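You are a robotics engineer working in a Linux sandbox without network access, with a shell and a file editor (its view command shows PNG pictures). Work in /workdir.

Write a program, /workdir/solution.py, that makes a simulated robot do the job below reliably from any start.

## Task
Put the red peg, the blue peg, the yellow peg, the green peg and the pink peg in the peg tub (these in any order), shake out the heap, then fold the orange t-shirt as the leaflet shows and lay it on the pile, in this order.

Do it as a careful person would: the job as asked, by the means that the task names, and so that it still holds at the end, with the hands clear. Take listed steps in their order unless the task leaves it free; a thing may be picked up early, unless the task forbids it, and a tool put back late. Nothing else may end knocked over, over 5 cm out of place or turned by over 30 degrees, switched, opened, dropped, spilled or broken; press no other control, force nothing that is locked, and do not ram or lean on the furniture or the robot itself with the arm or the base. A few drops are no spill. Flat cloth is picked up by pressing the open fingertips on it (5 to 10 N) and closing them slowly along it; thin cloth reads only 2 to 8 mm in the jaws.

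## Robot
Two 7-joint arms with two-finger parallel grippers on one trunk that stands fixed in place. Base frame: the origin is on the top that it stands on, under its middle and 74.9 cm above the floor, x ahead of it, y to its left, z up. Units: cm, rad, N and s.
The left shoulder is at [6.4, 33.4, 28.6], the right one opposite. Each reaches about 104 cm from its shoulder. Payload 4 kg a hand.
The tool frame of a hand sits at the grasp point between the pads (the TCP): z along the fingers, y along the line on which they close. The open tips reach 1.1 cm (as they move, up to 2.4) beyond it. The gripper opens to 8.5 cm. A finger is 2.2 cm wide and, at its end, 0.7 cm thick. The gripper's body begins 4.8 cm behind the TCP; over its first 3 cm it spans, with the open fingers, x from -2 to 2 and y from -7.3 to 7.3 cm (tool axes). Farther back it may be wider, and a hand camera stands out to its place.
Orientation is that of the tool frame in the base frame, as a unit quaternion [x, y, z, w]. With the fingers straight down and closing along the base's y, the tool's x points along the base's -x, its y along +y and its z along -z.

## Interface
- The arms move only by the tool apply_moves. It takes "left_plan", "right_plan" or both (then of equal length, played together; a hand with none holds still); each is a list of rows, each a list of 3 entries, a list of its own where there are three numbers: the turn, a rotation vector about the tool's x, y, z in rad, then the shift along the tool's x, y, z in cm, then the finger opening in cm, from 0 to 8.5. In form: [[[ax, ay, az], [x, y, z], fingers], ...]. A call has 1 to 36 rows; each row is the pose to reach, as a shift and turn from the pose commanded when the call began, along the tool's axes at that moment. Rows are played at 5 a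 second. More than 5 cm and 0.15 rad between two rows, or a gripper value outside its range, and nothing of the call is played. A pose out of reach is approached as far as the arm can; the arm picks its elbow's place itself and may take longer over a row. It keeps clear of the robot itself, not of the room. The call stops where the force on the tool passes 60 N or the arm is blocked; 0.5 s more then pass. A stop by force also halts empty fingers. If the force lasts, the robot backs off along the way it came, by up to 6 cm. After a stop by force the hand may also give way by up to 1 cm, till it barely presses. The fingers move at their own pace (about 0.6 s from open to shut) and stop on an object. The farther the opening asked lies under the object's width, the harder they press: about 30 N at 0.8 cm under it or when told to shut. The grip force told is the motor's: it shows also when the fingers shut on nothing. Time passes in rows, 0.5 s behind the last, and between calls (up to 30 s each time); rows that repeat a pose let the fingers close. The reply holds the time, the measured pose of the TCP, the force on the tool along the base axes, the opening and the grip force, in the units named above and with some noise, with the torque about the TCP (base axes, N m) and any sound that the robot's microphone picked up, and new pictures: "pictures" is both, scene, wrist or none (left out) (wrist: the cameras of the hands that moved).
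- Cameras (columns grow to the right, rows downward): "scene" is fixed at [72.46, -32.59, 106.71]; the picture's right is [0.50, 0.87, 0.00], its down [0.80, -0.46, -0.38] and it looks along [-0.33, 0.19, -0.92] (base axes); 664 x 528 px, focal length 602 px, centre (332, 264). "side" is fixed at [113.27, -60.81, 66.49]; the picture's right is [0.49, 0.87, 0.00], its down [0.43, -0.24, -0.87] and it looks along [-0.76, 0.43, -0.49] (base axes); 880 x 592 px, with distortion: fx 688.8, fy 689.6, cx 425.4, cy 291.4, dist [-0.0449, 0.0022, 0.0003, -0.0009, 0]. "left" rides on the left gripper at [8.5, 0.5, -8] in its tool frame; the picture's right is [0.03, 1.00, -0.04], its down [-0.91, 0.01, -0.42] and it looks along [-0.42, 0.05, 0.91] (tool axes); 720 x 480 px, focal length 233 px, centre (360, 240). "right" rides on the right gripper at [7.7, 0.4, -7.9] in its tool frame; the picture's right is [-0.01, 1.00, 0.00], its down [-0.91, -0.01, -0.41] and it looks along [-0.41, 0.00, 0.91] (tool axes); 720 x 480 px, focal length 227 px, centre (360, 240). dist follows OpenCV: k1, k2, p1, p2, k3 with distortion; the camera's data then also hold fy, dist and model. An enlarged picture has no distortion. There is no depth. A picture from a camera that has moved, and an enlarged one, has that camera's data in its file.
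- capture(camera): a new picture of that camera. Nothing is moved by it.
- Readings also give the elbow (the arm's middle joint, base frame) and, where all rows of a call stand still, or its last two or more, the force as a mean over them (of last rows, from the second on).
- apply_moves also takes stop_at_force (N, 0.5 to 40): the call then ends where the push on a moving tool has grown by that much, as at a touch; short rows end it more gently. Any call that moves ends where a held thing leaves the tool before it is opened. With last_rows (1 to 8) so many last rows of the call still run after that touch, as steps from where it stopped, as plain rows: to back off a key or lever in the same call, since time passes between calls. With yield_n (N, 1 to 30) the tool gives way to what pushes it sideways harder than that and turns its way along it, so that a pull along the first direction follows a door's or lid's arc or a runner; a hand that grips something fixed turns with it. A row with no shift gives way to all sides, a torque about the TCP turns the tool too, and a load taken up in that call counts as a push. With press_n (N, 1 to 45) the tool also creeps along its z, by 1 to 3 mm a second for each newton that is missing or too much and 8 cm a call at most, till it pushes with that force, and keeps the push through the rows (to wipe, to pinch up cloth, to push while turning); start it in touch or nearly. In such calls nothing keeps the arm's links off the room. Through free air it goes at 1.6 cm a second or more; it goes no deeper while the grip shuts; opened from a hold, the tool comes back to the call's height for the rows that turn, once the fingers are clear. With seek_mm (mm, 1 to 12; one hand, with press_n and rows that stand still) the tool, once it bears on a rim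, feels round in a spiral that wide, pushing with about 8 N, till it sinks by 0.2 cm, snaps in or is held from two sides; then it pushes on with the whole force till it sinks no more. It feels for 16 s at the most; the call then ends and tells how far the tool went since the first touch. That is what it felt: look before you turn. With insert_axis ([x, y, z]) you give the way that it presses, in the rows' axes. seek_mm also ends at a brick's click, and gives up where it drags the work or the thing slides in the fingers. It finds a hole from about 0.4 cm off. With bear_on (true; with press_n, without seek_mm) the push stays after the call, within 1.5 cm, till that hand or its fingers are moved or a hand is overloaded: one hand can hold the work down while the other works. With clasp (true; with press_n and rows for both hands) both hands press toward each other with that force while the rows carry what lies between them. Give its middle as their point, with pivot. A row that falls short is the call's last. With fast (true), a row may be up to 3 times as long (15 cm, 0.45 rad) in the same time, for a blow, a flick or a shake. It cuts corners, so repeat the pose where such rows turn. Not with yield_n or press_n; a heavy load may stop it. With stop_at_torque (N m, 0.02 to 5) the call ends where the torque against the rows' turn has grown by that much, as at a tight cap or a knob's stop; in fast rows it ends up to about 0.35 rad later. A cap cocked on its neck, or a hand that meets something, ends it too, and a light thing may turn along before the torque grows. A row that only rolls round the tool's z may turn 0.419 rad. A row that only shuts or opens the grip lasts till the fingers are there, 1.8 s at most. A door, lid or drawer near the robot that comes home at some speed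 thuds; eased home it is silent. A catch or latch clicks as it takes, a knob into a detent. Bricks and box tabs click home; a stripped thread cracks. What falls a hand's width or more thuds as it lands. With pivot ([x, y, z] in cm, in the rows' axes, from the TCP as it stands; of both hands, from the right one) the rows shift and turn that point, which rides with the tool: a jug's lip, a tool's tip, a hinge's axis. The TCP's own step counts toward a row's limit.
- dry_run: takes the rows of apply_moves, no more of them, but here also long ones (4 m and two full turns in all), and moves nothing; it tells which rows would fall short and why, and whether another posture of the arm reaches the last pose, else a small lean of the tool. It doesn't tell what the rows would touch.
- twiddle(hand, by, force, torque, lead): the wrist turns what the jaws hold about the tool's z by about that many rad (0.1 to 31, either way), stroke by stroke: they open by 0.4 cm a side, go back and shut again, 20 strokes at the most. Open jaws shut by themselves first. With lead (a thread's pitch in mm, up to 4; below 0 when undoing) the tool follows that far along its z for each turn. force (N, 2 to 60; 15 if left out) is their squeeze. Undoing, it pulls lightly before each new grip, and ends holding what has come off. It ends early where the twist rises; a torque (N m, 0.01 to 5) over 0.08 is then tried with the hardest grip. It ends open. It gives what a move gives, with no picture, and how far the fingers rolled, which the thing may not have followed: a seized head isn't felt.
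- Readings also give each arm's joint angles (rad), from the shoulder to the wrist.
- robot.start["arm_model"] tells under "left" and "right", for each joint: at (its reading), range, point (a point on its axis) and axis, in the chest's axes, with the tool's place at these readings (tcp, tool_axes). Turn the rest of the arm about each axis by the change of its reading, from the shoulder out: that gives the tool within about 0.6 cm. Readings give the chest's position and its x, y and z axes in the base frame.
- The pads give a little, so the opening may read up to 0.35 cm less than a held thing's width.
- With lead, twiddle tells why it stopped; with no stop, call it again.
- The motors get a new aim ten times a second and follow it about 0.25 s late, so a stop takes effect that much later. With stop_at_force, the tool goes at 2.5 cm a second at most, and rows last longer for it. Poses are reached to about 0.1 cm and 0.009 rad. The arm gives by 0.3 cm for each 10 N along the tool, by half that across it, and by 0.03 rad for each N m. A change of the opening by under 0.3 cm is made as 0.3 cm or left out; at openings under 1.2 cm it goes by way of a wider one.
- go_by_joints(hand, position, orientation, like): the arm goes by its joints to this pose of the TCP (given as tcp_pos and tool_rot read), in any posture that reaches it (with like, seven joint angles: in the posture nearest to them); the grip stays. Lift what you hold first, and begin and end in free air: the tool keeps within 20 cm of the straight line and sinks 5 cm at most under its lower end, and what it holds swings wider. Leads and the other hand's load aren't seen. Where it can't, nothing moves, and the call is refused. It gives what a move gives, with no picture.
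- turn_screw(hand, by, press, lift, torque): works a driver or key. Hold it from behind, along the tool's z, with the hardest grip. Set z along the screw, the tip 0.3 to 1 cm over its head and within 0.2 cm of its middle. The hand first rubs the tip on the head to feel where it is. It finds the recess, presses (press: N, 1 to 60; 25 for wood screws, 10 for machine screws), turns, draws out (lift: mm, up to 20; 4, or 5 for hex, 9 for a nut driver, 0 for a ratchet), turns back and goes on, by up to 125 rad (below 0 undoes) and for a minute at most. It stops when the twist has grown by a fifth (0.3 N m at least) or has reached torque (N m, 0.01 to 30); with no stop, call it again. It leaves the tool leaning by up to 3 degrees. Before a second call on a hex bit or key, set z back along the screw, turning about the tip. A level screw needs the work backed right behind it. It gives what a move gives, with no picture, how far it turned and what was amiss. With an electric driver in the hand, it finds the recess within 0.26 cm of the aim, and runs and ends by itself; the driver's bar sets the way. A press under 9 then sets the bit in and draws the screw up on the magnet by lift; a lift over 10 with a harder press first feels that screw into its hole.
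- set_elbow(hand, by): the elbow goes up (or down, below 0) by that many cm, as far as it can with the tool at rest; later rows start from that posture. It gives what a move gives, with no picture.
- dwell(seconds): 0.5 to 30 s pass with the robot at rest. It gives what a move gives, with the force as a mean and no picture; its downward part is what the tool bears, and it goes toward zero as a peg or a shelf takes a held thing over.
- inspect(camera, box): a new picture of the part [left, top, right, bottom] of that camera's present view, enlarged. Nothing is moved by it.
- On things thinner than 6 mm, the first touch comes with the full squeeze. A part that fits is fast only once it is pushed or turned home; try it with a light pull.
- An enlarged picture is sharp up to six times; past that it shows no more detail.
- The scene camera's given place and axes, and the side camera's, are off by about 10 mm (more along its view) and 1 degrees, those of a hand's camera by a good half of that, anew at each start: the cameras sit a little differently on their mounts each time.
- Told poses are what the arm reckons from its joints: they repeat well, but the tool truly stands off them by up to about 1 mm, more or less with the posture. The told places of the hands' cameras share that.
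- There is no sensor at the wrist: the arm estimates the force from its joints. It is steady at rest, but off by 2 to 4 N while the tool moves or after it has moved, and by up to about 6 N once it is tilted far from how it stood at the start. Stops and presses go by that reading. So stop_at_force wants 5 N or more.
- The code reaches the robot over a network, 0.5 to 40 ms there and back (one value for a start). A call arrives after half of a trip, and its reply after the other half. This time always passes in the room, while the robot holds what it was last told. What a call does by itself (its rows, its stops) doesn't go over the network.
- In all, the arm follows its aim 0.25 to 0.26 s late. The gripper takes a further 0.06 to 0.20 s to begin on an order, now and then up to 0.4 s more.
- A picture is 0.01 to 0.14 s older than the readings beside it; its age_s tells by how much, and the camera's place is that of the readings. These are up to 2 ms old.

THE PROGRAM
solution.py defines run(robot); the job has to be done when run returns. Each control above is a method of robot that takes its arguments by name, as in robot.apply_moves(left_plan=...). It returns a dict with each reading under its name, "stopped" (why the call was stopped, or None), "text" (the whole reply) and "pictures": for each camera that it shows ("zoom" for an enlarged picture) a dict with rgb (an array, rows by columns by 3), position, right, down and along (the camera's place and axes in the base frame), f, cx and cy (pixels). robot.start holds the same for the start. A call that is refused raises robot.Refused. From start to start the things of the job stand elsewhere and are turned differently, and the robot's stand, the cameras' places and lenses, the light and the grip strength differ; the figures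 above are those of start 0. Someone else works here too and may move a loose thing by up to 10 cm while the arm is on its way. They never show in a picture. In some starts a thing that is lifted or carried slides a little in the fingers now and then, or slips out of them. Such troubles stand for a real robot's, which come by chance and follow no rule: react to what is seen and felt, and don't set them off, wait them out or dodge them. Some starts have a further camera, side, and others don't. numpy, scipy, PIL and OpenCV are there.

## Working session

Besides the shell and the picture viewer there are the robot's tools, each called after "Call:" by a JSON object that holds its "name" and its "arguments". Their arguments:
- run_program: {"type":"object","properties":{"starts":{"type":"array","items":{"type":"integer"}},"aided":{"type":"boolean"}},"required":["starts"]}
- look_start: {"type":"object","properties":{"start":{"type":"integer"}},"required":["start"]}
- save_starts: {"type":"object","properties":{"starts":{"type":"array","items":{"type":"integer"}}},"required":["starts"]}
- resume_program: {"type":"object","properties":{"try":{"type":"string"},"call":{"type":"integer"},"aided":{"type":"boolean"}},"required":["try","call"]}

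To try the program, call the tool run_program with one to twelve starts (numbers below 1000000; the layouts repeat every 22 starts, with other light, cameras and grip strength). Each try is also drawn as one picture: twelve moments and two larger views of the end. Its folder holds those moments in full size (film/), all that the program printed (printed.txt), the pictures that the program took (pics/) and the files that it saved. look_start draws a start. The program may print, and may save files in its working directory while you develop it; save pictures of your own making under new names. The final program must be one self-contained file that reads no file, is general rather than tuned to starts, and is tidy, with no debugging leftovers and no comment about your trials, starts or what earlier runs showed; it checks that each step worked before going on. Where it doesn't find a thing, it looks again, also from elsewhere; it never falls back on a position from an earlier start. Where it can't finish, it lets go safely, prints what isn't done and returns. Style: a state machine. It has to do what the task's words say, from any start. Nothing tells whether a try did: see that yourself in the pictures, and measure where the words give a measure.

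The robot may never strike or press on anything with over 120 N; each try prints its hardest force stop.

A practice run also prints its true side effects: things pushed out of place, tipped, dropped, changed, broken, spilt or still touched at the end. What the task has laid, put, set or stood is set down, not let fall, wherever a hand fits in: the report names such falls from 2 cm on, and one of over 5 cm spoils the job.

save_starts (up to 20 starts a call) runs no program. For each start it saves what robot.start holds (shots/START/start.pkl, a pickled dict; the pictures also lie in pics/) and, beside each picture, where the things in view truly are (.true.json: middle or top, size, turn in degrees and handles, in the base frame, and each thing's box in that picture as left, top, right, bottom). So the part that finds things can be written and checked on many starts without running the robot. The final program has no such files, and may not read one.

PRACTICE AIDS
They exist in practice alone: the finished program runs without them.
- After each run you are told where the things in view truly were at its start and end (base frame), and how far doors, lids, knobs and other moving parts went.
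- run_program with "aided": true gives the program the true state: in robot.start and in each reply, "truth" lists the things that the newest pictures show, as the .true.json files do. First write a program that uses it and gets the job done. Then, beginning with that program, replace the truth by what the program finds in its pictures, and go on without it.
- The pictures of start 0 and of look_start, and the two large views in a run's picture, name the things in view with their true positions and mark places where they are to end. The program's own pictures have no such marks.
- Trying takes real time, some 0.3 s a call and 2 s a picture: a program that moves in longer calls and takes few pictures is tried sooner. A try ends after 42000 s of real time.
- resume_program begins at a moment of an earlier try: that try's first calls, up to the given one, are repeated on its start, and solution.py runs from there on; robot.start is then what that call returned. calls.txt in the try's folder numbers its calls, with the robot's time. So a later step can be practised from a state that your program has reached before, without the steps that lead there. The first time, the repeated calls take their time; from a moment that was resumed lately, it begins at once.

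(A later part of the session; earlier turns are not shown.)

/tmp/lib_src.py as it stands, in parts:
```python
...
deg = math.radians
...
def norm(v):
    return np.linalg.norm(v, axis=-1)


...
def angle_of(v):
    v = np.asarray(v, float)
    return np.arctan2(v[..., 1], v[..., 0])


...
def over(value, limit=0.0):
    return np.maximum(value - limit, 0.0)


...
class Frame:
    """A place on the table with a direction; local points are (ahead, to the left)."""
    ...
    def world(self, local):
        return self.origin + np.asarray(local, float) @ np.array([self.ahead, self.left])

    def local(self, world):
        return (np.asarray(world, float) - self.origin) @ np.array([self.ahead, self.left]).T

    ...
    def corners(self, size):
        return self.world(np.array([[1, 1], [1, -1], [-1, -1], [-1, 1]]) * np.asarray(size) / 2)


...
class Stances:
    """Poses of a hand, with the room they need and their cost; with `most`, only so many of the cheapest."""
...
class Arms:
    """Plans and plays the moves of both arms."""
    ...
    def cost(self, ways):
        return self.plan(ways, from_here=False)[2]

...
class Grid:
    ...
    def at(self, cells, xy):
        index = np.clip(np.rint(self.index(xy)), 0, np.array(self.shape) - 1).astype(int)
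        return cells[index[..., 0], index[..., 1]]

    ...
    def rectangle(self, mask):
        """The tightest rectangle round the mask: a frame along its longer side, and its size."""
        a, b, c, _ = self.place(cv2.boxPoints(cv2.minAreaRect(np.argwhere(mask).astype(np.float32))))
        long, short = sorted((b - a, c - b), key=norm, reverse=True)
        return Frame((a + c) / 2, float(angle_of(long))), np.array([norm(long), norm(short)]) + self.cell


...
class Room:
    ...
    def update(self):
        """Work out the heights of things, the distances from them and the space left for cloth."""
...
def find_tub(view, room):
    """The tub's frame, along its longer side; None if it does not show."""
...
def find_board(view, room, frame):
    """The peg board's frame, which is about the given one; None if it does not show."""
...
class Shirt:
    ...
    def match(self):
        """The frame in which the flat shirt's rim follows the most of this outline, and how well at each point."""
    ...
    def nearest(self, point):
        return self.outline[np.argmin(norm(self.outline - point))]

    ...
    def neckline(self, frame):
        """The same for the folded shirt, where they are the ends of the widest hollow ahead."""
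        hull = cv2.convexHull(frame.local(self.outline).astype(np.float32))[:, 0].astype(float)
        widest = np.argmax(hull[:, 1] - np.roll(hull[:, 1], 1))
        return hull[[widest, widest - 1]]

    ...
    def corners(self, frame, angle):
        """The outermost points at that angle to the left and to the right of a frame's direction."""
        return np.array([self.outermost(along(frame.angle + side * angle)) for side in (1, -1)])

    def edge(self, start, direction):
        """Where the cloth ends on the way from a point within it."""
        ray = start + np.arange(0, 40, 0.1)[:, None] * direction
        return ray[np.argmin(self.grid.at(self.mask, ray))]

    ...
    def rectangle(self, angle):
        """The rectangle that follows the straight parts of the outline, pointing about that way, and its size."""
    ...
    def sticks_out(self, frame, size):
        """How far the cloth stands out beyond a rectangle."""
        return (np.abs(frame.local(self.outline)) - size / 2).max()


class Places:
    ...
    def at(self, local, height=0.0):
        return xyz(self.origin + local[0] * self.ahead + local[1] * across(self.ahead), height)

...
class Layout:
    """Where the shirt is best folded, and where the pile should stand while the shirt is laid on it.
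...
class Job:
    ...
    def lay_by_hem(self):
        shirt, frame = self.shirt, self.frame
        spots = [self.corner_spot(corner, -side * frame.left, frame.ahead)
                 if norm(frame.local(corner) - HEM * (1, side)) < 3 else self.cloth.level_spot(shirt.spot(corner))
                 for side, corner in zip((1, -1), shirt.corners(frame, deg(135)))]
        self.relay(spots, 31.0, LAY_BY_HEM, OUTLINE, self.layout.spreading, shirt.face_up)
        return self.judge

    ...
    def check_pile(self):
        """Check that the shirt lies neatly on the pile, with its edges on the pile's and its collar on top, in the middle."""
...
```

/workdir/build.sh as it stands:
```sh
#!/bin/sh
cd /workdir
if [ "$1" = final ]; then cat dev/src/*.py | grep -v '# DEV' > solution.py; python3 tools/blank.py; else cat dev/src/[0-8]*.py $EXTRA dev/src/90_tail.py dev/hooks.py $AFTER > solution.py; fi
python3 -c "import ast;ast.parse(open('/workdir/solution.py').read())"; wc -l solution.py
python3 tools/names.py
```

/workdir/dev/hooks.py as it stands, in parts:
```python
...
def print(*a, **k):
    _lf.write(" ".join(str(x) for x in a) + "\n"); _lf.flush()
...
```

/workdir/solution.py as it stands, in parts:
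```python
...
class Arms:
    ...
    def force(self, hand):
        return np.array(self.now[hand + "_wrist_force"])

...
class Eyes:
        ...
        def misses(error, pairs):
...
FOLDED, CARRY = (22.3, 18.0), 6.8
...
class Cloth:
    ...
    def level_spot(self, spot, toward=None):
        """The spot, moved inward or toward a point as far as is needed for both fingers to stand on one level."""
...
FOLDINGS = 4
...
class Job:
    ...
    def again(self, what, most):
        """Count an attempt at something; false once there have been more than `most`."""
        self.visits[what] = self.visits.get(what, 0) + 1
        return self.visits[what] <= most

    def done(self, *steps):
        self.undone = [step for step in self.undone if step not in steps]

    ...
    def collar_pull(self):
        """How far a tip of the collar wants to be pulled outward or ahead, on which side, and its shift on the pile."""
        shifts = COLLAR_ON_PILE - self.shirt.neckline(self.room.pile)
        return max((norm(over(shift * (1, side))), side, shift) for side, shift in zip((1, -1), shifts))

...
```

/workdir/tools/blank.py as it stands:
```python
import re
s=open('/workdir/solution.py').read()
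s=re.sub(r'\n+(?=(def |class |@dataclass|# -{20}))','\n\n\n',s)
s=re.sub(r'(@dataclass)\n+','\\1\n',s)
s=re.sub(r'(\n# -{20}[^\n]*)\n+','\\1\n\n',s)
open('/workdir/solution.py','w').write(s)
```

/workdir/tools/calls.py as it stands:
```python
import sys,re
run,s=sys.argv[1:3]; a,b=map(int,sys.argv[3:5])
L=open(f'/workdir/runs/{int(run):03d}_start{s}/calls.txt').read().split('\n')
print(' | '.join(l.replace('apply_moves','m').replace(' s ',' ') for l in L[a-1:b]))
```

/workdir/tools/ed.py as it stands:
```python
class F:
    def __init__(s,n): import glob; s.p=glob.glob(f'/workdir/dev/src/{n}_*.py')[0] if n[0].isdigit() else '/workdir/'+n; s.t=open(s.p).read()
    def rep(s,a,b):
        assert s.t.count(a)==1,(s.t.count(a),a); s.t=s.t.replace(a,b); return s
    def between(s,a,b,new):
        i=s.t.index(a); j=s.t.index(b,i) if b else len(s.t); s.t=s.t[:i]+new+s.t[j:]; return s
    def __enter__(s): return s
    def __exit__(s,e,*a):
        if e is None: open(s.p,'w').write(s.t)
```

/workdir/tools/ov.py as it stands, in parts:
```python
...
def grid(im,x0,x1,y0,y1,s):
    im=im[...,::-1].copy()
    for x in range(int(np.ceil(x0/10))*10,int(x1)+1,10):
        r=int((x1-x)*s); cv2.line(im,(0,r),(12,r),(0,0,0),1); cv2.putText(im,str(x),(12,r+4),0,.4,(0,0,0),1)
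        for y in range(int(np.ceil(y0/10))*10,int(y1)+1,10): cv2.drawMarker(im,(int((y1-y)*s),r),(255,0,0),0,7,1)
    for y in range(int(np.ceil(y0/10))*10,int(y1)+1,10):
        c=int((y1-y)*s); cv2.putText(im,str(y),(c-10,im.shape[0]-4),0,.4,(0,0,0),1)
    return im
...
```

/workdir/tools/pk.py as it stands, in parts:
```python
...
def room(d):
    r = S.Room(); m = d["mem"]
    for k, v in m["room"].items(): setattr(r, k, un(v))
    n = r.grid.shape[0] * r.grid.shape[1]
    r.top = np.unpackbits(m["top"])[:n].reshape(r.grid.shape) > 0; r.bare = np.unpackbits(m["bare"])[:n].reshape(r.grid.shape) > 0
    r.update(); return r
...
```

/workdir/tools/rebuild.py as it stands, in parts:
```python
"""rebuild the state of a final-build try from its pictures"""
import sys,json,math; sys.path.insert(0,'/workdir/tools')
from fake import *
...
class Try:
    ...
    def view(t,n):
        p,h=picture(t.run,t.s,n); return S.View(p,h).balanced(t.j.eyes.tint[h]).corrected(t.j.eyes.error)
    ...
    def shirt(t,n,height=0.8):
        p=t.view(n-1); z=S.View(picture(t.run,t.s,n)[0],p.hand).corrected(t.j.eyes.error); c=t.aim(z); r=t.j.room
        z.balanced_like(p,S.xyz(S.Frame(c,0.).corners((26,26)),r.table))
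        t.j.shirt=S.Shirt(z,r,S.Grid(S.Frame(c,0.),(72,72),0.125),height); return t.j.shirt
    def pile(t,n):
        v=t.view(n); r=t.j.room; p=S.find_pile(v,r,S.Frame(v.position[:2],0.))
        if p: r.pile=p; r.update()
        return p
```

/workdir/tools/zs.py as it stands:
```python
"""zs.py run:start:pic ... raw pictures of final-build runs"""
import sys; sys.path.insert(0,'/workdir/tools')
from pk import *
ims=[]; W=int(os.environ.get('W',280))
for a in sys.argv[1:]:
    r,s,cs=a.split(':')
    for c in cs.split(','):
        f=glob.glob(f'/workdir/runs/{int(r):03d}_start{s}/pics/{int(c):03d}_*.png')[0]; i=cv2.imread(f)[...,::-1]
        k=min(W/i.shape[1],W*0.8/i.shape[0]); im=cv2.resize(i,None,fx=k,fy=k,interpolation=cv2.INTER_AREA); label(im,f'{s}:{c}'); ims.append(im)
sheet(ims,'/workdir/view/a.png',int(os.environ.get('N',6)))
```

```bash
cd /workdir && cat > /tmp/e.py <<'E'
import sys; sys.path.insert(0,'/workdir/tools')
from rebuild import *
from multiprocessing import Pool
def one(a):
    run,s=a; out=[]
    try:
        t=Try(run,s,-0.3)
        Z=[int(os.path.basename(f)[:3]) for f in sorted(glob.glob(f'/workdir/runs/{run:03d}_start{s}/pics/*_zoom.png'))][-6:]
        for n in Z:
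            sh=t.shirt(n,S.PILE_TOP+1.2)
            if not sh.found or not sh.face_up or sh.area>520: continue
            a0=S.angle_of(sh.centre-sh.grid.xy[sh.sun].mean(0))
            best=None
            for k in range(4):
                fr,size=sh.rectangle(a0+k*math.pi/2); nk=sh.neckline(fr)
                hollow=nk[:,0].mean()-fr.local(sh.edge(fr.world((0,nk[:,1].mean())),fr.ahead))[0]
                if size[0]>size[1] and(best is None or hollow>best[0]): best=hollow,fr,size,nk
            _,fr,size,nk=best
            gaps=[S.norm(sh.nearest(c)-c)*(1-2*sh.grid.at(sh.mask,c)) for c in fr.corners(size)]
            out.append(f"{s}:{n} size {size[0]:.1f} {size[1]:.1f} out {sh.sticks_out(fr,size):.1f} fill {sh.area/size.prod():.3f} boxfill {sh.area/sh.grid.rectangle(sh.mask)[1].prod():.3f} box {np.round(sh.grid.rectangle(sh.mask)[1],1)} collar {nk[:,1].mean():.1f} tilt {nk[0,0]-nk[1,0]:.1f} corners {np.round(gaps,1)}")
    except Exception as e: out.append(f'{s} {e!r}')
    return out
with Pool(4) as p:
    for o in p.map(one,[(48,s) for s in range(156,168)]+[(49,s) for s in range(168,180) if s!=170]): print(*o,sep='\n')
E
nproc; time python3 /tmp/e.py
```

```text
2
156:427 size 23.9 19.4 out 0.6 fill 0.951 boxfill 0.891 box [24.4 20.3] collar -0.0 tilt 0.8 corners [1.4 2.2 1.  0.4]
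156:437 size 23.6 18.9 out 0.7 fill 0.945 boxfill 0.869 box [24.  20.3] collar 0.3 tilt 0.2 corners [ 2.1  2.4  1.2 -0.1]
157:353 size 22.8 18.5 out 0.4 fill 0.945 boxfill 0.880 box [23.  19.7] collar -0.2 tilt -0.5 corners [1.7 1.5 1.5 0.7]
158:315 size 22.0 18.2 out 0.7 fill 0.926 boxfill 0.857 box [22.3 19.4] collar -2.5 tilt 1.1 corners [2.2 1.7 1.1 1.1]
158:326 size 22.1 18.3 out 0.5 fill 0.925 boxfill 0.857 box [22.5 19.4] collar -1.2 tilt 1.4 corners [1.5 2.4 0.7 1.2]
159:303 size 22.9 18.8 out 0.9 fill 0.934 boxfill 0.854 box [23.1 20.3] collar -0.0 tilt 0.2 corners [1.8 2.1 1.3 0.9]
160:334 size 23.8 19.2 out 0.8 fill 0.932 boxfill 0.844 box [24.5 20.6] collar 2.6 tilt -1.3 corners [2.3 1.9 1.5 1.2]
160:345 size 24.0 18.0 out 1.1 fill 0.929 boxfill 0.801 box [25.7 19.6] collar 0.8 tilt -1.0 corners [2.6 1.2 1.8 0.9]
160:355 size 24.2 18.9 out 1.0 fill 0.946 boxfill 0.835 box [25.4 20.3] collar 0.7 tilt -0.5 corners [1.8 1.4 1.7 1.3]
161:271 size 22.7 19.1 out 0.7 fill 0.944 boxfill 0.868 box [23.2 20.3] collar -0.7 tilt 0.1 corners [3.  1.9 1.  1.2]
162:288 size 23.7 18.4 out 0.8 fill 0.911 boxfill 0.866 box [23.8 19.3] collar 2.2 tilt -1.6 corners [2.4 2.4 2.2 0.7]
162:298 size 24.5 18.4 out 0.6 fill 0.907 boxfill 0.864 box [24.8 19.1] collar 2.3 tilt -1.9 corners [2.5 2.7 2.2 0.6]
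162:311 size 24.4 18.8 out 0.4 fill 0.904 boxfill 0.867 box [24.6 19.4] collar 1.9 tilt -1.6 corners [2.8 2.6 2.1 0.7]
162:324 size 24.0 19.4 out 0.5 fill 0.909 boxfill 0.868 box [24.2 20.2] collar 1.5 tilt -1.2 corners [3.  2.5 2.1 1. ]
163:267 size 22.5 18.2 out 1.1 fill 0.905 boxfill 0.820 box [22.4 20.2] collar 1.7 tilt -1.7 corners [3.  1.9 1.3 1.5]
163:278 size 22.4 17.4 out 1.0 fill 0.923 boxfill 0.846 box [22.2 19.1] collar 0.0 tilt -1.1 corners [2.4 1.5 1.  0.8]
163:289 size 22.1 17.5 out 0.8 fill 0.940 boxfill 0.847 box [22.9 18.8] collar 0.9 tilt 0.3 corners [1.3 2.  1.1 0.9]
164:262 size 24.1 20.0 out 1.3 fill 0.941 boxfill 0.862 box [24.5 21.5] collar -0.5 tilt 0.0 corners [3.1 2.4 1.6 0.2]
165:264 size 23.3 19.1 out 0.7 fill 0.907 boxfill 0.855 box [23.3 20.3] collar 2.8 tilt -2.6 corners [3.3 1.4 1.5 1. ]
165:275 size 23.0 18.6 out 1.1 fill 0.902 boxfill 0.817 box [22.7 20.8] collar 1.6 tilt -2.3 corners [3.5 1.9 1.6 0.8]
165:285 size 23.0 18.4 out 0.8 fill 0.933 boxfill 0.840 box [23.5 20. ] collar 2.2 tilt -1.3 corners [2.2 1.9 1.5 0.8]
166:267 size 23.4 19.6 out 1.3 fill 0.926 boxfill 0.848 box [23.5 21.2] collar 1.5 tilt -0.5 corners [2.5 2.3 1.5 1.5]
166:278 size 23.6 19.5 out 1.3 fill 0.918 boxfill 0.844 box [23.4 21.4] collar 1.7 tilt -1.1 corners [3.1 2.6 1.2 1.3]
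167:269 size 23.7 19.4 out 1.0 fill 0.929 boxfill 0.840 box [24.7 20.6] collar 2.8 tilt -1.9 corners [2.5 2.6 1.7 0.8]
167:280 size 24.0 18.9 out 0.9 fill 0.910 boxfill 0.845 box [24.  20.3] collar 1.7 tilt -1.9 corners [3.4 2.6 1.8 0.8]
167:293 size 24.3 19.1 out 0.6 fill 0.911 boxfill 0.858 box [24.2 20.4] collar 1.8 tilt -1.4 corners [2.9 3.  1.5 0.6]
168:511 size 22.6 19.4 out 0.3 fill 0.933 boxfill 0.907 box [22.8 19.9] collar -1.2 tilt -0.2 corners [2.8 1.7 0.5 1.3]
168:522 size 22.3 19.5 out 0.3 fill 0.924 boxfill 0.873 box [22.8 20.2] collar -0.4 tilt -0.3 corners [2.6 2.  0.6 1.4]
168:532 size 22.4 19.4 out 0.4 fill 0.933 boxfill 0.883 box [22.7 20.3] collar -1.3 tilt -0.3 corners [3.  2.1 0.7 1. ]
168:542 size 22.2 19.5 out 0.5 fill 0.931 boxfill 0.871 box [22.5 20.6] collar -0.4 tilt -0.1 corners [2.5 2.  0.8 1.2]
169:439 size 23.8 18.1 out 1.0 fill 0.937 boxfill 0.848 box [23.8 20. ] collar 1.1 tilt -1.1 corners [2.1 2.2 1.3 1.1]
171:280 size 22.9 17.4 out 0.1 fill 0.930 boxfill 0.911 box [23.  17.8] collar 0.5 tilt -0.4 corners [1.6 1.6 1.1 0.7]
172:910 size 23.2 18.8 out 0.9 fill 0.912 boxfill 0.842 box [23.3 20.2] collar 1.8 tilt -1.2 corners [2.6 2.3 2.  1.6]
172:923 size 23.5 17.8 out 0.6 fill 0.909 boxfill 0.856 box [23.5 18.9] collar 0.3 tilt -1.2 corners [3.  1.8 1.7 1.1]
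172:937 size 23.6 17.7 out 0.5 fill 0.925 boxfill 0.858 box [24.2 18.7] collar 1.2 tilt -1.3 corners [2.6 1.8 1.7 0.9]
172:950 size 22.5 17.8 out 0.9 fill 0.940 boxfill 0.863 box [22.6 19.3] collar -0.5 tilt -0.3 corners [2.6 0.9 1.3 1. ]
172:960 size 22.5 17.8 out 0.9 fill 0.946 boxfill 0.870 box [22.6 19.3] collar -0.1 tilt -0.4 corners [2.2 1.  1.3 0.9]
173:284 size 21.6 18.0 out 0.5 fill 0.948 boxfill 0.886 box [22.1 18.8] collar 0.1 tilt -0.5 corners [1.3 0.7 1.  1.1]
173:294 size 21.9 17.9 out 0.6 fill 0.929 boxfill 0.884 box [22.  18.8] collar -0.9 tilt -0.7 corners [2.4 1.8 0.8 0.8]
174:491 size 22.6 16.5 out 0.6 fill 0.906 boxfill 0.850 box [23.  17.2] collar 1.9 tilt -1.7 corners [2.6 1.7 1.  0.9]
174:504 size 23.0 16.4 out 0.8 fill 0.916 boxfill 0.848 box [23.4 17.4] collar 2.0 tilt -0.9 corners [1.8 2.2 1.  1.5]
175:261 size 21.8 17.0 out 0.6 fill 0.957 boxfill 0.890 box [22.4 17.7] collar 0.1 tilt -0.3 corners [1.6 1.  0.5 0.8]
175:271 size 23.2 16.7 out 0.5 fill 0.944 boxfill 0.885 box [23.4 17.6] collar 0.4 tilt 0.0 corners [1.9 2.  0.5 0.6]
176:332 size 22.1 18.4 out 0.7 fill 0.923 boxfill 0.844 box [23.  19.3] collar 2.2 tilt -1.5 corners [2.4 3.3 1.4 0.5]
176:342 size 22.3 17.9 out 0.9 fill 0.918 boxfill 0.830 box [23.  19.2] collar 1.4 tilt -1.5 corners [2.8 2.6 1.3 0.4]
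176:353 size 22.1 17.8 out 0.7 fill 0.938 boxfill 0.853 box [22.8 18.9] collar 1.4 tilt -0.8 corners [2.1 2.7 1.3 0.4]
177:282 size 23.4 18.7 out 0.4 fill 0.918 boxfill 0.874 box [23.6 19.5] collar -1.6 tilt 1.0 corners [2.2 2.6 1.2 1.3]
177:293 size 22.7 18.3 out 0.5 fill 0.943 boxfill 0.868 box [23.3 19.5] collar -0.8 tilt 0.5 corners [2.  1.8 1.  1.1]
177:303 size 23.1 18.3 out 0.6 fill 0.930 boxfill 0.863 box [23.3 19.6] collar -0.9 tilt 0.7 corners [2.2 2.5 1.  1.1]
178:271 size 23.3 17.8 out 1.2 fill 0.912 boxfill 0.791 box [23.4 20.4] collar 2.5 tilt -2.8 corners [3.2 1.6 1.2 1.8]
178:284 size 24.0 17.7 out 1.5 fill 0.904 boxfill 0.777 box [25.7 19.2] collar 0.9 tilt -3.2 corners [4.2 1.3 1.7 2.6]
178:296 size 24.1 17.9 out 1.4 fill 0.934 boxfill 0.828 box [25.2 19.2] collar 0.6 tilt -0.4 corners [2.5 1.5 1.5 1.7]
178:307 size 23.7 17.8 out 1.3 fill 0.932 boxfill 0.799 box [25.5 19.3] collar -0.2 tilt -0.6 corners [2.9 1.6 1.8 2. ]
179:352 size 22.4 18.4 out 1.2 fill 0.936 boxfill 0.829 box [23.4 19.8] collar -0.4 tilt 0.3 corners [3.3 1.5 1.6 1.3]
real	0m33.562s
user	0m59.639s
sys	0m3.603s
```

```bash
cd /workdir && cat dev/src/60_spread.py; cat runs/049_start174/printed.txt; python3 tools/calls.py 49 174 215 246; ls runs/049_start174/film; python3 tools/zs.py 49:174:265,266,282,283
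```

```text
    # ---- shaking out and spreading

    def study_pile(self):
        """See just where the pile stands and which way its collars point."""
        room = self.room
        self.fallback = self.study_pile
        if not self.again("study pile", 3):
            return self.survey
        doubts = self.visits["study pile"] - 1
        self.views.append(self.look(room.pile.corners((34, 30)), 32.0 + 8 * doubts, doubts > 0))
        self.eyes.calibrate(self.views)
        aimed, found = room.pile, find_pile(self.views[-1], room, room.pile)
        room.pile = found or aimed
        room.update()
        return self.make_room if found and norm(found.origin - aimed.origin) < 7 else self.study_pile

    def make_room(self):
        """Slide the peg board aside if the shirt can't well be folded where it stands."""
        room, board = self.room, self.board
        self.fallback = self.make_room
        if board.home:
            self.see_board()
        self.layout = Layout(room, self.pile)
        if self.layout.cost > CRAMPED and self.again("make room", 2):
            least, best = self.layout.cost - 5, None
            with room.as_if(**board.things(None)):
                wanted = [bench.world(RIM[::4]) for _, bench in Layout(room, self.pile).benches.values()]
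            stands, sliding = board.stands([room.heap + 9 * along(a) for a in range(6)])
            sliding += 5 * np.abs(stands.angle - room.board.angle) + 0.2 * over(8.0, stands.gap(PEG_BOARD, wanted)) ** 2
            for _, stand in stands.few(sliding, 3):
                with room.as_if(**board.things(stand)):
                    cost = Layout(room, self.pile).cost + board.plan(stand)[0]
                if cost < least:
                    least, best = cost, stand
            if best:
                board.slide(best)
                return self.make_room
        self.laid = Frame(room.heap, 0.0).corners((34, 34))
        self.fallback = self.shake_out
        return self.shake_out

    def see_board(self):
        self.room.tub = find_tub(self.see_tray(self.board, find_board), self.room) or self.room.tub
        self.room.update()

    def see_shirt(self, height=0.5):
        """Look at where the shirt was left, and from elsewhere if it is not all in view."""
        room, points = self.room, self.laid
        for attempt in range(4):
            view = self.look(points, 46.0, attempt > 1)
            shirt = Shirt(view, room, Grid(Frame(points.mean(0), 0.0), (110, 110), 0.5), height)
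            if not shirt.found:
                points = Frame(self.layout.middle + 20 * along(2.1 * attempt), 0.0).corners((50, 50))
                continue
            frame, size = shirt.grid.rectangle(shirt.mask)
            rim = shirt.grid.depth(shirt.mask)
            self.laid = points = cv2.convexHull((shirt.outline + 3 * unit(shirt.outline - shirt.centre)).astype(np.float32))[::2, 0]
            around = shirt.tones[(rim < -0.9) & (rim > -2), 2]
            if 4 * np.isnan(around).mean() + np.mean(around < -1.3) < 0.03 or attempt > 1:
                for picture in (self.eyes.enlarge(view, xyz(frame.corners(size + 4), room.table)), view):
                    self.shirt = Shirt(picture, room, Grid(Frame(frame.origin, 0.0), (72, 72), 0.125), height)
                    if self.shirt.found and self.shirt.area > 0.92 * shirt.area:
                        return self.shirt
        raise Trouble("the t-shirt is not to be seen")

    def trail(self, spot, shakes):
        """Lift the shirt by one spot, shake it and draw it out on the table; returns where the spot ends."""
        arms, cloth, table = self.arms, self.cloth, self.room.table
        spot, outline = cloth.level_spot(spot), np.array([(-2, 4), (48, 8), (48, -8), (-2, -4)])
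        places = Places.roomy(self.room, outline)
        cost = places.crowding(self.room, outline)
        cost += np.minimum(pair_strain(places.at((0, 0)), places.at((46, 0))), pair_strain(places.at((46, 0)), places.at((0, 0))))
        cost += 0.05 * norm(places.at((23, 0))[:, :2] - self.layout.middle)
        (_, lane), hand = min(((places.best(cost + arms.cost({h: [cloth.over_spot(spot, 0.0)]}) + strain(h, places.at((0, 0)))
                                            + strain(h, places.at((40, 0), 52))), h) for h in HANDS), key=lambda c: c[0][0])
        top = xyz(lane.world((28, 0)), table + 57)
        lift = [Way(xyz(spot.at, table + 16)), Way((xyz(self.shirt.centre, table + 30) + top) / 2), Way(top)]
        lay = [Way(xyz(lane.world((ahead, 0)), table + height)) for ahead, height in LAY_BY_ONE_END]
        lay[-1].at[2] += self.room.surface(lane.origin) - table
        cloth.pinch({hand: spot}, {hand: lift}, 16.0)
        arms.go({hand: lift}, {hand: lay}, pace=BRISK)
        if shakes:
            cloth.shake([hand], -0.4 * along(azimuth(hand, top)), 10.0, shakes)
        arms.go({hand: lay})
        cloth.check_held([hand])
        self.laid = lane.world([(-4, 8), (52, 12), (52, -12), (-4, -8)])
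        cloth.let_go([hand], 5.5)
        return lane.origin

    def shake_out(self):
        """Hanging from any spot, the shirt's lowest point is an end of it; from that end, the opposite one."""
        if not self.again("shake out", 11):
            return self.give_up
        shirt, self.widest, self.visits["lay_by_hem"] = self.see_shirt(), 0.0, 0
        frame, follows = shirt.match()
        angles = frame.angle + np.radians((-135, 135) if follows[RIM_HEM].sum() > 15 else range(0, 360, 30))
        rim = [shirt.spot(shirt.outermost(along(a)), 2.0) for a in angles]
        held = self.trail(min(rim, key=lambda spot: min(strain(h, xyz(spot.at, 0.0)) for h in HANDS)
                              + 0.5 * over(10.0, self.room.grid.at(self.room.clear, spot.at))
                              - 0.1 * norm(spot.at - shirt.centre)), 3)
        shirt = self.see_shirt()
        held = self.trail(shirt.spot(shirt.farthest(held)), 1)
        shirt = self.see_shirt()
        tail = shirt.farthest(held)
        self.relay([self.cloth.level_spot(shirt.spot(end)) for end in (tail, shirt.farthest(tail))], DIAGONAL + 1,
                   LAY_BY_DIAGONAL, np.array([(-2, 25), (26, 10), (26, -10), (-2, -25)]),
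                   lambda places: 0.5 * places.one_hand((20, 0)))
        return self.judge

    def judge(self):
        """See how the shirt lies, and what brings it nearer to lying flat and face down where it can be folded."""
        self.fallback = self.judge
        shirt = self.see_shirt()
        frame, follows = shirt.match()
        self.frame, here = frame, Places(frame.origin, frame.angle)
        hem, top = follows[RIM_HEM].sum(), follows[RIM[:, 0] > 24].sum()
        hem_off = norm(frame.local(shirt.corners(frame, deg(135))) - [HEM, HEM * MIRROR]).max()
        collar_off = norm(shirt.collar(frame) - [NECK, NECK * MIRROR]).max()
        body, yoke = shirt.covers(frame, (2, 31), (-13, 14)), shirt.covers(frame, (31, 38), (-13, 14))
        slack = 0.25 * over(self.visits.get("lay", 0), 4)
        sleeves_lie = shirt.sleeves(frame) > 2.0 - slack
        hem_lies, top_lies = hem_off < 2.7 + slack and hem > 15, collar_off < 2.4 + slack and yoke > 0.96
        self.measures = dict(hem=hem, top=top, hem_off=hem_off, collar_off=collar_off, body=body, yoke=yoke, area=shirt.area, sun=shirt.grid.area(shirt.sun), fold=self.layout.folding(here)[0], move=self.layout.moving_on(here)[0])  # DEV
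        if hem_lies and top_lies and sleeves_lie and body > 0.97 and shirt.area > 1235 and not shirt.face_up:
            if self.layout.folding(here, BODY)[0] < self.layout.moving_on(here)[0] + 8 or not self.again("move the shirt", 2):
                return self.fold_sides
        if not self.again("lay", 20):
            return self.give_up
        if hem_lies and top < 10 and self.visits["lay_by_hem"]:
            return self.shake_out
        if shirt.area > self.widest + 60:
            self.widest, self.visits["lay_by_hem"], self.visits["lay_by_shoulders"] = shirt.area, 0, 0
        for possible, state in ((hem_lies, self.lay_by_hem), (top > 25 - 10 * hem_lies and yoke > 0.85, self.lay_by_shoulders),
                                (hem > 8 and follows.sum() > 24, self.lay_by_hem)):
            if possible and self.again(state.__name__, 1 if hem_lies and top_lies and not sleeves_lie else 2):
                self.visits["lay_by_hem" if state == self.lay_by_shoulders else "lay_by_shoulders"] = 0
                return state
        return self.shake_out

    def corner_spot(self, corner, edge, body):
        """A pinch at a corner, from which an edge runs one way and the body another."""
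        return self.cloth.level_spot(Spot(corner + 1.6 * edge + 1.1 * body, body, 3.6), corner + 9 * (edge + body))

    def lay_by_hem(self):
        shirt, frame = self.shirt, self.frame
        spots = [self.corner_spot(corner, -side * frame.left, frame.ahead)
                 if norm(frame.local(corner) - HEM * (1, side)) < 3 else self.cloth.level_spot(shirt.spot(corner))
                 for side, corner in zip((1, -1), shirt.corners(frame, deg(135)))]
        self.relay(spots, 31.0, LAY_BY_HEM, OUTLINE, self.layout.spreading, shirt.face_up)
        return self.judge

    def lay_by_shoulders(self):
        shirt, frame = self.shirt, self.frame
        spots = [self.corner_spot(shirt.nearest(frame.world(SHOULDER_TIP * (1, side))), -side * frame.left, -frame.ahead)
                 for side in (1, -1)]
        self.relay(spots, 31.0, LAY_BY_SHOULDERS, OUTLINE, self.layout.spreading, shirt.face_up)
        return self.judge

    def relay(self, spots, widest, path, outline, wish, flip=None):
        """Lift the shirt by two spots, draw them taut, shake it and lay it down again.

        It is laid where its outline has room and `wish` costs least, turned over or not if `flip` tells.
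        """
        arms, cloth, table, centre = self.arms, self.cloth, self.room.table, self.shirt.centre
        places = Places.roomy(self.room, outline)
        cost = places.crowding(self.room, outline) + wish(places)
        (first, highest), (last, _) = path[0], path[-1]
        half, choices = widest / 2 - 2, []
        low = list(itertools.product(np.linspace(last, 0.75 * last + 0.25 * first, 5), (half + 1, -half - 1)))
        free = np.minimum(self.room.clear, self.room.inland + 1)
        cost += 0.4 * np.max([over(3.5, self.room.grid.at(free, places.at(point))) for point in low], 0) ** 2
        for pair in (spots, spots[::-1]):
            grasp = dict(zip(HANDS, pair))
            picking = arms.cost({hand: [cloth.over_spot(spot, 0.0)] for hand, spot in grasp.items()})
            picking += pair_strain(xyz(pair[0].at, 0.0), xyz(pair[1].at, 0.0))
            lying = np.sign((first - last) * across(centre - pair[1].at) @ (pair[0].at - pair[1].at))
            for side in (1, -1) if flip is None else (-lying if flip else lying,):
                laying = sum(places.two_hands((ahead, half), side, height) for ahead, height in (path[0], path[-1]))
                for least, frame in places.few(cost + laying, 4):
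                    ends = {hand: [Way(xyz(frame.world((ahead, SIDE[hand] * side * half)), table + height))
                                   for ahead, height in (path[0], path[-1])] for hand in HANDS}
                    choices.append((least + picking + arms.cost(ends), frame, side, grasp))
        _, frame, side, grasp = min(choices, key=lambda choice: choice[0])
        left, right = grasp["left"].bite, grasp["right"].bite
        middle, angle, span = (left + right) / 2, float(angle_of(left - right)), float(norm(left - right))
        final = frame.angle + side * math.pi / 2
        top = xyz(frame.world((0.6 * first + 0.4 * last, 0)), table + highest + 5)
        lift = cloth.abreast((xyz(middle, table), angle, span), (xyz(0.6 * middle + 0.4 * centre, table + 15), angle, span),
                             (xyz((centre + top[:2]) / 2, table + highest - 6), angle, span), (top, final, span))
        cloth.pinch(grasp, lift)
        self.laid = frame.world(outline)
        arms.go(lift, pace=(7.0, 0.2))
        cloth.check_held(HANDS)
        span = cloth.stretch(widest)
        cloth.shake(HANDS, -0.7 * np.sign(frame.ahead[0] + 1e-6) * frame.ahead, 4.5, 2)
        floor, forward = self.room.surface(frame.world(low[:2])).max(), np.sign(last - first) * frame.ahead
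        floors = [max(floor, self.room.highest(frame.world(low), 2.5))] * (len(path) - 1) + [floor]
        lay = cloth.abreast(cloth.line(), *[(xyz(frame.world((ahead, 0)), max(table + height, floor + 0.8)), final, span)
                                            for (ahead, height), floor in zip(path, floors)])
        for path in lay.values():
            path.append(Way(path[-1].at + xyz(cloth.free_stroke(path[-1].at, forward, 5.0 * bool(flip)), 0.0)))
        cloth.lay(lay, 4.0)

fold_sides: the cloth left the fingers
fold_sides: the arms can't get there
lay_by_hem: a move was stopped: stopped in row 14 (right hand): the force on the tool passed its limit at 75 N (the readings are from after the stop) (hand on the other arm); the commanded pose is now the measured one
fetch_pile: the hands did not hold the board
215 416.2 dwell | 216 417.8 m | 217 420.0 m | 218 425.7 m | 219 427.6 m | 220 428.3 m | 221 429.4 m | 222 432.0 m | 223 432.0 capture | 224 434.0 m | 225 435.8 set_elbow | 226 435.8 capture | 227 435.8 inspect | 228 445.7 m | 229 447.2 set_elbow | 230 448.6 m | 231 450.0 m | 232 454.1 m | 233 456.0 m | 234 459.7 m | 235 467.0 m | 236 468.2 m | 237 468.9 m | 238 470.0 m | 239 473.7 m | 240 474.8 set_elbow | 241 474.8 capture | 242 474.8 inspect | 243 479.5 m | 244 481.3 set_elbow | 245 483.4 m | 246 485.2 m
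00_0s.png
01_47s.png
02_69s.png
03_107s.png
04_154s.png
05_226s.png
06_281s.png
07_401s.png
08_557s.png
09_729s.png
10_816s.png
11_941s.png
/workdir/view/a.png (187, 1120, 3)
```

```bash
cd /workdir && python3 - <<'E'
import glob,re,numpy as np,collections
R=collections.defaultdict(list)
for f in sorted(glob.glob('runs/04[3-7]*/log.txt')):
    st=None;seq=[]
    L=open(f).read().split('\n')
    for i,l in enumerate(L):
        if l.startswith('=='): st=l.split()[1]
        if 'apply_m' in l:
            sw=[int(x) for x in re.findall(r' sw(\d+)',l)]; o=[float(x) for x in re.findall(r' o([\d.]+) F',l)]
            z=[float(x) for x in re.findall(r' [LR]\[[-\d.]+,[-\d.]+,([-\d.]+)\]',l)]
            if len(sw)==2 and max(o)<1.5: R[st,'high' if z[0]>20 else 'low'].append(max(sw))
        if 'other arm' in l and 'apply_m' in l: print(f[5:17],st,l[:330])
for k,v in R.items(): print(k,len(v),np.percentile(v,[50,75,90,97,100]))
E
grep -h "other arm" runs/03*/log.txt | grep -v apply_m | cut -c1-140
```

```text
047_start149 fold_hem    c217 [3388s] t=397.6 apply_m10 L[14.1,-21.3,7.6] h14 l[-12,-7] o3.67 F[-1,2,2] sw22 R[25.8,-25.9,5] h-18 l[-24,7] o3.76 F[0,-0,-1] sw16 !! left hand out of reach: row 10 (row 10: the arm would meet the other arm; short by 2.6 cm and 0.07 rad) qL[0.744, 1.056, -1.138, 1.489, 0.824, 1.051, -2.185] qR[0.744, 0.695, 0.923, 2.264,
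('relay', 'low') 236 [ 5.  7.  8. 10. 16.]
('relay', 'high') 356 [ 3.  4.  5.  7. 10.]
('fold_sides', 'low') 152 [ 5.    7.    8.    9.47 12.  ]
('fold_hem', 'low') 76 [ 5.   7.   9.5 21.  42. ]
('see_pile', 'low') 1889 [ 6.  7.  9. 12. 24.]
('lay_on_pile', 'low') 74 [ 7.    9.75 14.   29.15 33.  ]
('lay_on_pile', 'high') 40 [ 5.    7.   14.4  35.83 37.  ]
('make_room', 'low') 101 [ 6.  8. 11. 23. 28.]
('see_board', 'low') 101 [ 6.  7. 10. 15. 17.]
lay_on_pile: a move was stopped: stopped in row 29 (left hand): the arm was blocked (hand on the other arm); the commanded pose is now the m
lay_on_pile: a move was stopped: stopped in row 17 (left hand): the arm was blocked (hand on the other arm); the commanded pose is now the m
```

```bash
cd /workdir && W=420 N=4 python3 tools/zs.py 49:174:265,266,282,283
```

```text
/workdir/view/a.png (280, 1680, 3)
```

View /workdir/view/a.png

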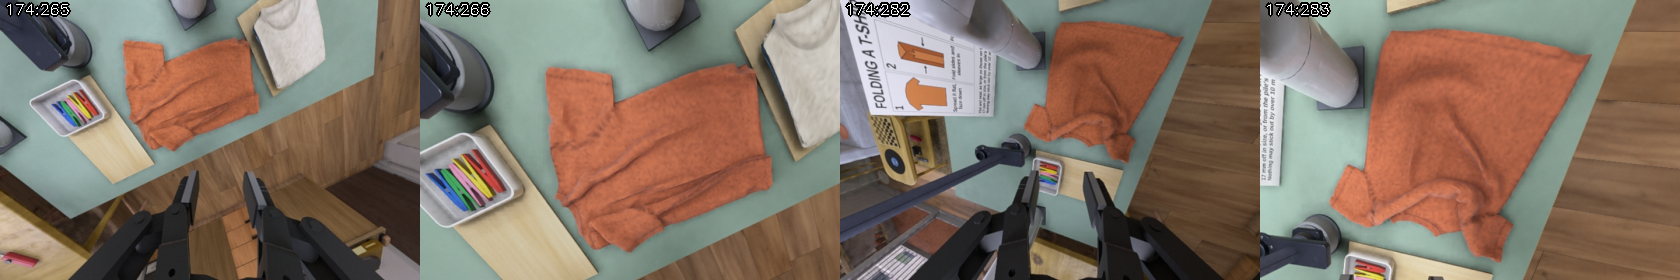

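```bash
cd /workdir && cat > /tmp/f.py <<'E'
import sys; sys.path.insert(0,'/workdir/tools')
from rebuild import *
np.set_printoptions(suppress=True,linewidth=200)
t=Try(49,174,-0.3); j=t.j; r=j.room
v=t.view(282); b=S.find_board(v,r,r.board); print(r.board,b,r.tub)
v=t.view(265); b2=S.find_board(v,r,r.board); print(b2, S.find_tub(v,r))
r.board=b2 or b or r.board; r.tub=S.find_tub(v,r) or r.tub; r.update()
j.layout=S.Layout(r,j.pile); sh=t.shirt(266,0.5); j.frame=sh.match()[0]; print(j.frame,r.pile)
route=S.Arms.route
def rr(self,ways,then):
    poses,worst,gap=out=route(self,ways,then)
    print('route worst %.1f gap %.1f'%(worst,gap))
    if len(poses)==2:
        st={h:S.Stances(h,poses[h],0.0,j.room) for h in S.HANDS}; G=st['left'].gaps(st['right'])
        for k in range(len(G))[-7:]:
            o=''
            for h in S.HANDS:
                P=poses[h][k]; o+=f" {h[0]}{P[:3].round(0).astype(int)} h{math.degrees(P[3]):.0f} l{np.degrees(P[4:6]).round(0).astype(int)} c{st[h].cost[k]:.1f}"
            print('    ',o,'gap %.1f'%G[k])
    return out
S.Arms.route=rr
j.lay_by_hem()
sh=t.shirt(283,0.5); f=sh.match()[0]; print(f, sh.corners(f,S.deg(135)))
E
python3 /tmp/f.py 2>&1 | cut -c1-200 | tail -50
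```

```text
Frame(origin=array([ 22.64898494, -10.64030724]), angle=np.float64(3.028146252210162)) Frame(origin=array([ 22.72696434, -10.39757443]), angle=np.float64(3.028146252210162)) Frame(origin=array([13.074
Frame(origin=array([ 22.74376999, -10.20341886]), angle=np.float64(3.010692959690219)) Frame(origin=array([13.01664792, -9.04049279]), angle=np.float64(1.466076571675237))
Frame(origin=array([35.94700961, 39.84441238]), angle=-1.8080457392177587) Frame(origin=array([27.86834624, 53.63773336]), angle=np.float64(0.13962634015954636))
route worst 3.2 gap 1.4
      l[42 43 31] h15 l[0 0] c0.0 r[ 50 -34  31] h-15 l[0 0] c0.0 gap 49.4
      l[42 42 26] h15 l[0 0] c0.0 r[ 54 -21  26] h-15 l[0 0] c0.0 gap 45.3
      l[42 41 20] h15 l[0 0] c0.0 r[55 -6 20] h-15 l[0 0] c0.0 gap 35.5
      l[42 39 15] h0 l[0 0] c0.0 r[50 11 15] h-15 l[-1 18] c0.2 gap 20.5
      l[42 38 12] h0 l[0 0] c0.0 r[40 26 15] h-15 l[ 0 28] c0.3 gap 4.4
      l[42 37 12] h0 l[0 0] c0.0 r[25 39 15] h-30 l[-4 38] c0.4 gap 5.1
      l[42 37  5] h-43 l[-23  21] c0.3 r[25 39  5] h-44 l[-23  22] c1.0 gap 1.4
route worst 3.4 gap 1.3
      l[42 37  5] h-58 l[0 0] c0.1 r[ 50 -34  31] h-15 l[0 0] c0.0 gap 50.2
      l[42 37  5] h-58 l[0 0] c0.1 r[ 54 -21  26] h-15 l[0 0] c0.0 gap 44.7
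      l[42 37  5] h-58 l[0 0] c0.1 r[55 -6 20] h-15 l[0 0] c0.0 gap 30.0
      l[42 37  5] h-58 l[0 0] c0.1 r[50 11 15] h-15 l[-1 18] c0.2 gap 15.1
      l[42 37  5] h-43 l[0 0] c0.0 r[40 26 15] h-15 l[ 0 28] c0.3 gap 1.3
      l[42 37  5] h-43 l[0 0] c0.0 r[25 39 15] h-30 l[-4 38] c0.4 gap 5.3
      l[42 37  5] h-43 l[0 0] c0.0 r[25 39  5] h-59 l[-20  32] c0.5 gap 4.3
route worst 3.2 gap 1.4
      l[42 43 31] h15 l[0 0] c0.0 r[25 39  5] h-44 l[-23  22] c1.0 gap 5.3
      l[42 42 26] h15 l[-15  -4] c0.1 r[25 39  5] h-44 l[-23  22] c1.0 gap 4.2
      l[42 41 20] h15 l[-15  -3] c0.1 r[25 39  5] h-44 l[-23  22] c1.0 gap 4.4
      l[42 39 15] h15 l[-30  -5] c0.3 r[25 39  5] h-44 l[-23  22] c1.0 gap 5.0
      l[42 38 12] h15 l[-30  -4] c0.3 r[25 39  5] h-44 l[-23  22] c1.0 gap 4.5
      l[42 37 12] h15 l[-30  -3] c0.3 r[25 39  5] h-44 l[-23  22] c1.0 gap 3.9
      l[42 37  5] h-43 l[-23  21] c0.3 r[25 39  5] h-44 l[-23  22] c1.0 gap 1.4
route worst 3.1 gap 1.4
      l[42 37  0] h-43 l[-23  21] c0.3 r[25 39  0] h-44 l[-23  22] c1.2 gap 2.4
route worst 0.5 gap 2.1
      l[38 30 15] h-45 l[0 0] c0.0 r[22 31 15] h-45 l[-8 27] c0.4 gap 4.7
      l[37 23 27] h-45 l[0 0] c0.2 r[21 25 27] h-45 l[-8 27] c0.4 gap 4.7
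      l[36 16 40] h-45 l[0 0] c0.2 r[19 18 40] h-45 l[-7 27] c0.4 gap 4.7
      l[36 12 51] h-45 l[  2 -18] c0.4 r[20 15 51] h-45 l[-7 27] c0.5 gap 5.5
route worst 0.6 gap 4.4
      l[43 11 51] h-45 l[  3 -18] c0.4 r[13 16 51] h-45 l[-11  26] c0.5 gap 4.4
route worst 1.2 gap 4.4
      l[40 -5 46] h-45 l[ -2 -18] c0.4 r[10  0 46] h-45 l[-14   2] c0.4 gap 6.4
      l[40 -5 38] h-45 l[ -2 -18] c0.2 r[10  0 38] h-45 l[-14   2] c0.4 gap 5.6
      l[40 -2 32] h-45 l[ -2 -18] c0.2 r[11  3 32] h-45 l[-14   2] c0.3 gap 4.5
      l[42  9 22] h-45 l[ -8 -12] c0.1 r[13 14 22] h-45 l[-12  14] c0.3 gap 7.4
      l[44 20 12] h-45 l[0 0] c0.0 r[15 25 12] h-45 l[-10  26] c0.3 gap 7.4
      l[46 31  2] h-45 l[0 0] c0.0 r[17 36  2] h-75 l[-28  29] c0.5 gap 6.0
      l[47 35  1] h-45 l[0 0] c0.0 r[18 41  1] h-75 l[-28  29] c1.2 gap 6.1
route worst 1.7 gap 6.0
      l[47 35  1] h-45 l[0 0] c0.0 r[18 41  1] h-75 l[-25  30] c1.6 gap 7.6
route worst 0.7 gap 6.8
      l[47 35  8] h-45 l[0 0] c0.0 r[18 41  8] h-75 l[-25  30] c0.6 gap 6.8
Frame(origin=array([30.97348598, 37.51425559]), angle=-1.755543434603608) [[46.46121914 33.09478103]
 [16.71121914 39.46978103]]
```

```bash
cd /workdir && cat >> /tmp/f.py <<'E'
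P=np.array([[10,0,38,-45,-14,2,0],[11,3,32,-45,-14,2,0],[13,14,22,-45,-12,14,0],[15,25,12,-45,-10,26,0],[17,36,2,-75,-28,29,0],[18,41,1,-75,-28,29,0]],float); P[:,3:6]=np.radians(P[:,3:6])
P=np.linspace(P[:-1],P[1:],3,endpoint=False).transpose(1,0,2).reshape(-1,7); st=S.Stances('right',P,0.0,r)
d=np.hypot(S.norm(st.balls[:,:,:2]-[6.4,33.4]),S.over(st.balls[:,:,2],33))-st.radii
for p,x in zip(P,d): print('COL',p[:3].round(0),x.argmin(),x.min().round(1))
E
python3 /tmp/f.py 2>&1 | grep COL; grep -n "POSTS" dev/src/*.py | head -5
```

```text
COL [10.  0. 38.] 8 31.7
COL [10.  1. 36.] 8 30.2
COL [11.  2. 34.] 8 28.7
COL [11.  3. 32.] 8 27.4
COL [12.  7. 29.] 8 24.1
COL [12. 10. 25.] 8 21.2
COL [13. 14. 22.] 10 18.2
COL [14. 18. 19.] 10 15.6
COL [14. 21. 15.] 10 13.4
COL [15. 25. 12.] 10 11.3
COL [16. 29.  9.] 5 10.0
COL [16. 32.  5.] 7 8.9
COL [17. 36.  2.] 7 9.2
COL [17. 38.  2.] 7 9.4
COL [18. 39.  1.] 7 9.9
dev/src/25_room.py:10:POSTS = ((0.0, 0.0), (6.0, 33.0), (6.0, -33.0))
dev/src/25_room.py:128:        posts = np.min([norm(grid.xy - post) for post in POSTS], 0)
dev/src/25_room.py:280:        blocked += 3 * over(10.5, norm(peg.frame.world((shift, 0)) - POSTS).min())
dev/src/40_cloth.py:35:        free = room.grid.at(room.top, corners) & (norm(corners[..., None, :] - POSTS).min(-1) > 6.0)
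```

```bash
cd /workdir && python3 - <<'E'
import sys; sys.path.insert(0,'tools')
from ed import F
with F('10') as f:
    f.rep('''            gives = bool(self.pressing) or "press_n" in options
''','''            gives = bool(self.pressing) or "press_n" in options
            leeway = 1.5 + 0.08 * max(norm(self.force(hand)) for hand in part)      # a hand that bears on something stands off its aim
''')
    f.rep("(misses[-1] < 1.5 or gives)","(misses[-1] < leeway or gives)")
with F('70') as f:
    f.rep("(cloth.level_spot(seam), 8.95, 1.0)","(cloth.level_spot(seam), 9.0, 1.0)")
    f.rep('''        askew = (1.6 if off_edges < 2.2 else 0.7) < self.collar_pull()[0] < 7
        if shirt.face_up and off_edges < 5 and askew and self.again("straighten", 3):
            return self.straighten
        square = np.abs(size - FOLDED - 0.2).max() < 2.2 and off_edges < 2.4 and shirt.sticks_out(frame, size) < 1.5
        if square and shirt.face_up and off_middle < 2.3:
            self.done("fold the t-shirt", "lay it neatly on the pile")
        elif self.visits["fold"] < FOLDINGS and self.again("take back", 6):
''','''        may_refold = self.visits["fold"] < FOLDINGS
        mendable = shirt.face_up and off_edges < 5 and 0.7 < self.collar_pull()[0] < (4.5 if may_refold else 7.0)
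        if mendable and (off_edges > 2.05 or off_middle > 1.85) and self.again("straighten", 3):
            return self.straighten
        square = shirt.sticks_out(frame, size) < 1.5 and shirt.area > 0.81 * shirt.grid.rectangle(shirt.mask)[1].prod()
        if square and shirt.face_up and np.abs(size - FOLDED - 0.2).max() < 2.2 and off_edges < 2.4 and off_middle < 2.3:
            self.done("fold the t-shirt", "lay it neatly on the pile")
        elif may_refold and self.again("take back", 6):
''')
E
./build.sh final; cp -r dev/src bak/src43; cp solution.py bak/final43.py; cat tools/regress.py | head -30; awk 'length>135' solution.py | wc -l
```

```text
2370 solution.py
undefined spot pt 680
"""perception regression: regress.py OUT RUNS... ; regress.py cmp A B"""
import sys,math; sys.path.insert(0,'/workdir/tools')
import pickle
if sys.argv[1]=='cmp':
    A,B=(pickle.load(open(f'/tmp/reg_{x}.pkl','rb')) for x in sys.argv[2:4])
    import collections
    for n,X in (('A',A),('B',B)): print(n,len(X),dict(collections.Counter(e.split(':')[0] for v in X.values() for e in v[0])))
    for k in A:
        if k in B and (A[k][0]!=B[k][0] or abs(A[k][1]-B[k][1])>4): print(k,A[k],B[k])
    sys.exit()
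from pk import *
cv2.setNumThreads(1)
def one(f):
    d=load(f); T=d['truth']; st=d['state']; o=[]; val=0
    if not T or d['mem'] is None or st=='survey': return None
    r=room(d)
    if st in('choose_peg','take_peg','stow_peg'):
        v=view(d); tub=T['peg tub']['centre']
        left={k[:-4]:t for k,t in T.items() if k.endswith(' peg') and S.norm(np.subtract(t['centre'],tub)[:2])>6.5}
        if st!='take_peg':
            tb=S.find_tub(v,r)
            if tb is None: o.append('notub')
            elif S.norm(tb.origin-tub[:2])>0.9: o.append('tuboff')
        if st=='choose_peg':
            r.tub=tb or r.tub; b=S.find_board(v,r,r.board); r.board=b or r.board
            if not b: o.append('noboard')
            elif 'peg board' in T and S.norm(b.origin-T['peg board']['centre'][:2])>1.5: o.append('boardoff')
            pegs={p.colour:p for p in S.find_pegs(v,r,S.Grid(r.board,(76,66),0.2))}
            o+=['miss:'+c for c in left if c not in pegs]
        elif st=='take_peg' and left:
0
```

```bash
cd /workdir && cat > /tmp/g.py <<'E'
import sys; sys.path.insert(0,'/workdir/tools')
from rebuild import *
for run,s,tab,pn,zs in [(49,178,-0.2,249,(271,284,296,307)),(49,172,-0.6,895,(910,923,937,950,960)),(49,173,-0.3,265,(284,294)),(49,169,-0.5,420,(439,)),(48,156,-0.2,412,(427,437))]:
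    t=Try(run,s,tab); j=t.j; p=t.pile(pn)
    for z in zs:
        j.see_shirt=lambda h: t.shirt(z,h); j.visits={'fold':1}; j.undone=["fold the t-shirt"]
        sh=t.shirt(z,S.PILE_TOP+1.2)
        if p.local(sh.grid.xy[sh.sun].mean(0))[0]>0: j.room.pile=p=S.Frame(p.origin,p.angle+math.pi)
        st=j.check_pile(); fr,size=sh.rectangle(p.angle)
        print(s,z,st.__name__,j.undone,'pull %.1f'%j.collar_pull()[0],'edges %.1f'%np.abs(p.local(fr.corners(size))-p.local(p.corners(S.PILE))).max())
E
python3 /tmp/g.py; cat runs/049_start170/printed.txt
```

```text
178 271 take_back ['fold the t-shirt'] pull 6.6 edges 4.2
178 284 take_back ['fold the t-shirt'] pull 2.1 edges 1.4
178 296 return_pile [] pull 1.9 edges 1.7
178 307 take_back ['fold the t-shirt'] pull 0.4 edges 1.1
172 910 take_back ['fold the t-shirt'] pull 4.7 edges 2.5
172 923 return_pile [] pull 1.1 edges 1.2
172 937 return_pile [] pull 2.3 edges 1.7
172 950 return_pile [] pull 0.6 edges 1.5
172 960 return_pile [] pull 0.0 edges 1.4
173 284 return_pile [] pull 1.8 edges 2.0
173 294 return_pile [] pull 1.1 edges 1.5
169 439 return_pile [] pull 0.5 edges 1.8
156 427 return_pile [] pull 0.0 edges 1.1
156 437 take_back ['fold the t-shirt'] pull 8.1 edges 0.9
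study_pile: the arms can't get there
study_pile: the arms can't get there
study_pile: the arms can't get there
study_pile: the arms can't get there
study_pile: the arms can't get there
study_pile: the arms can't get there
study_pile: the arms can't get there
study_pile: the arms can't get there
study_pile: the arms can't get there
Not done: shake out the heap; fold the t-shirt; lay it neatly on the pile
```

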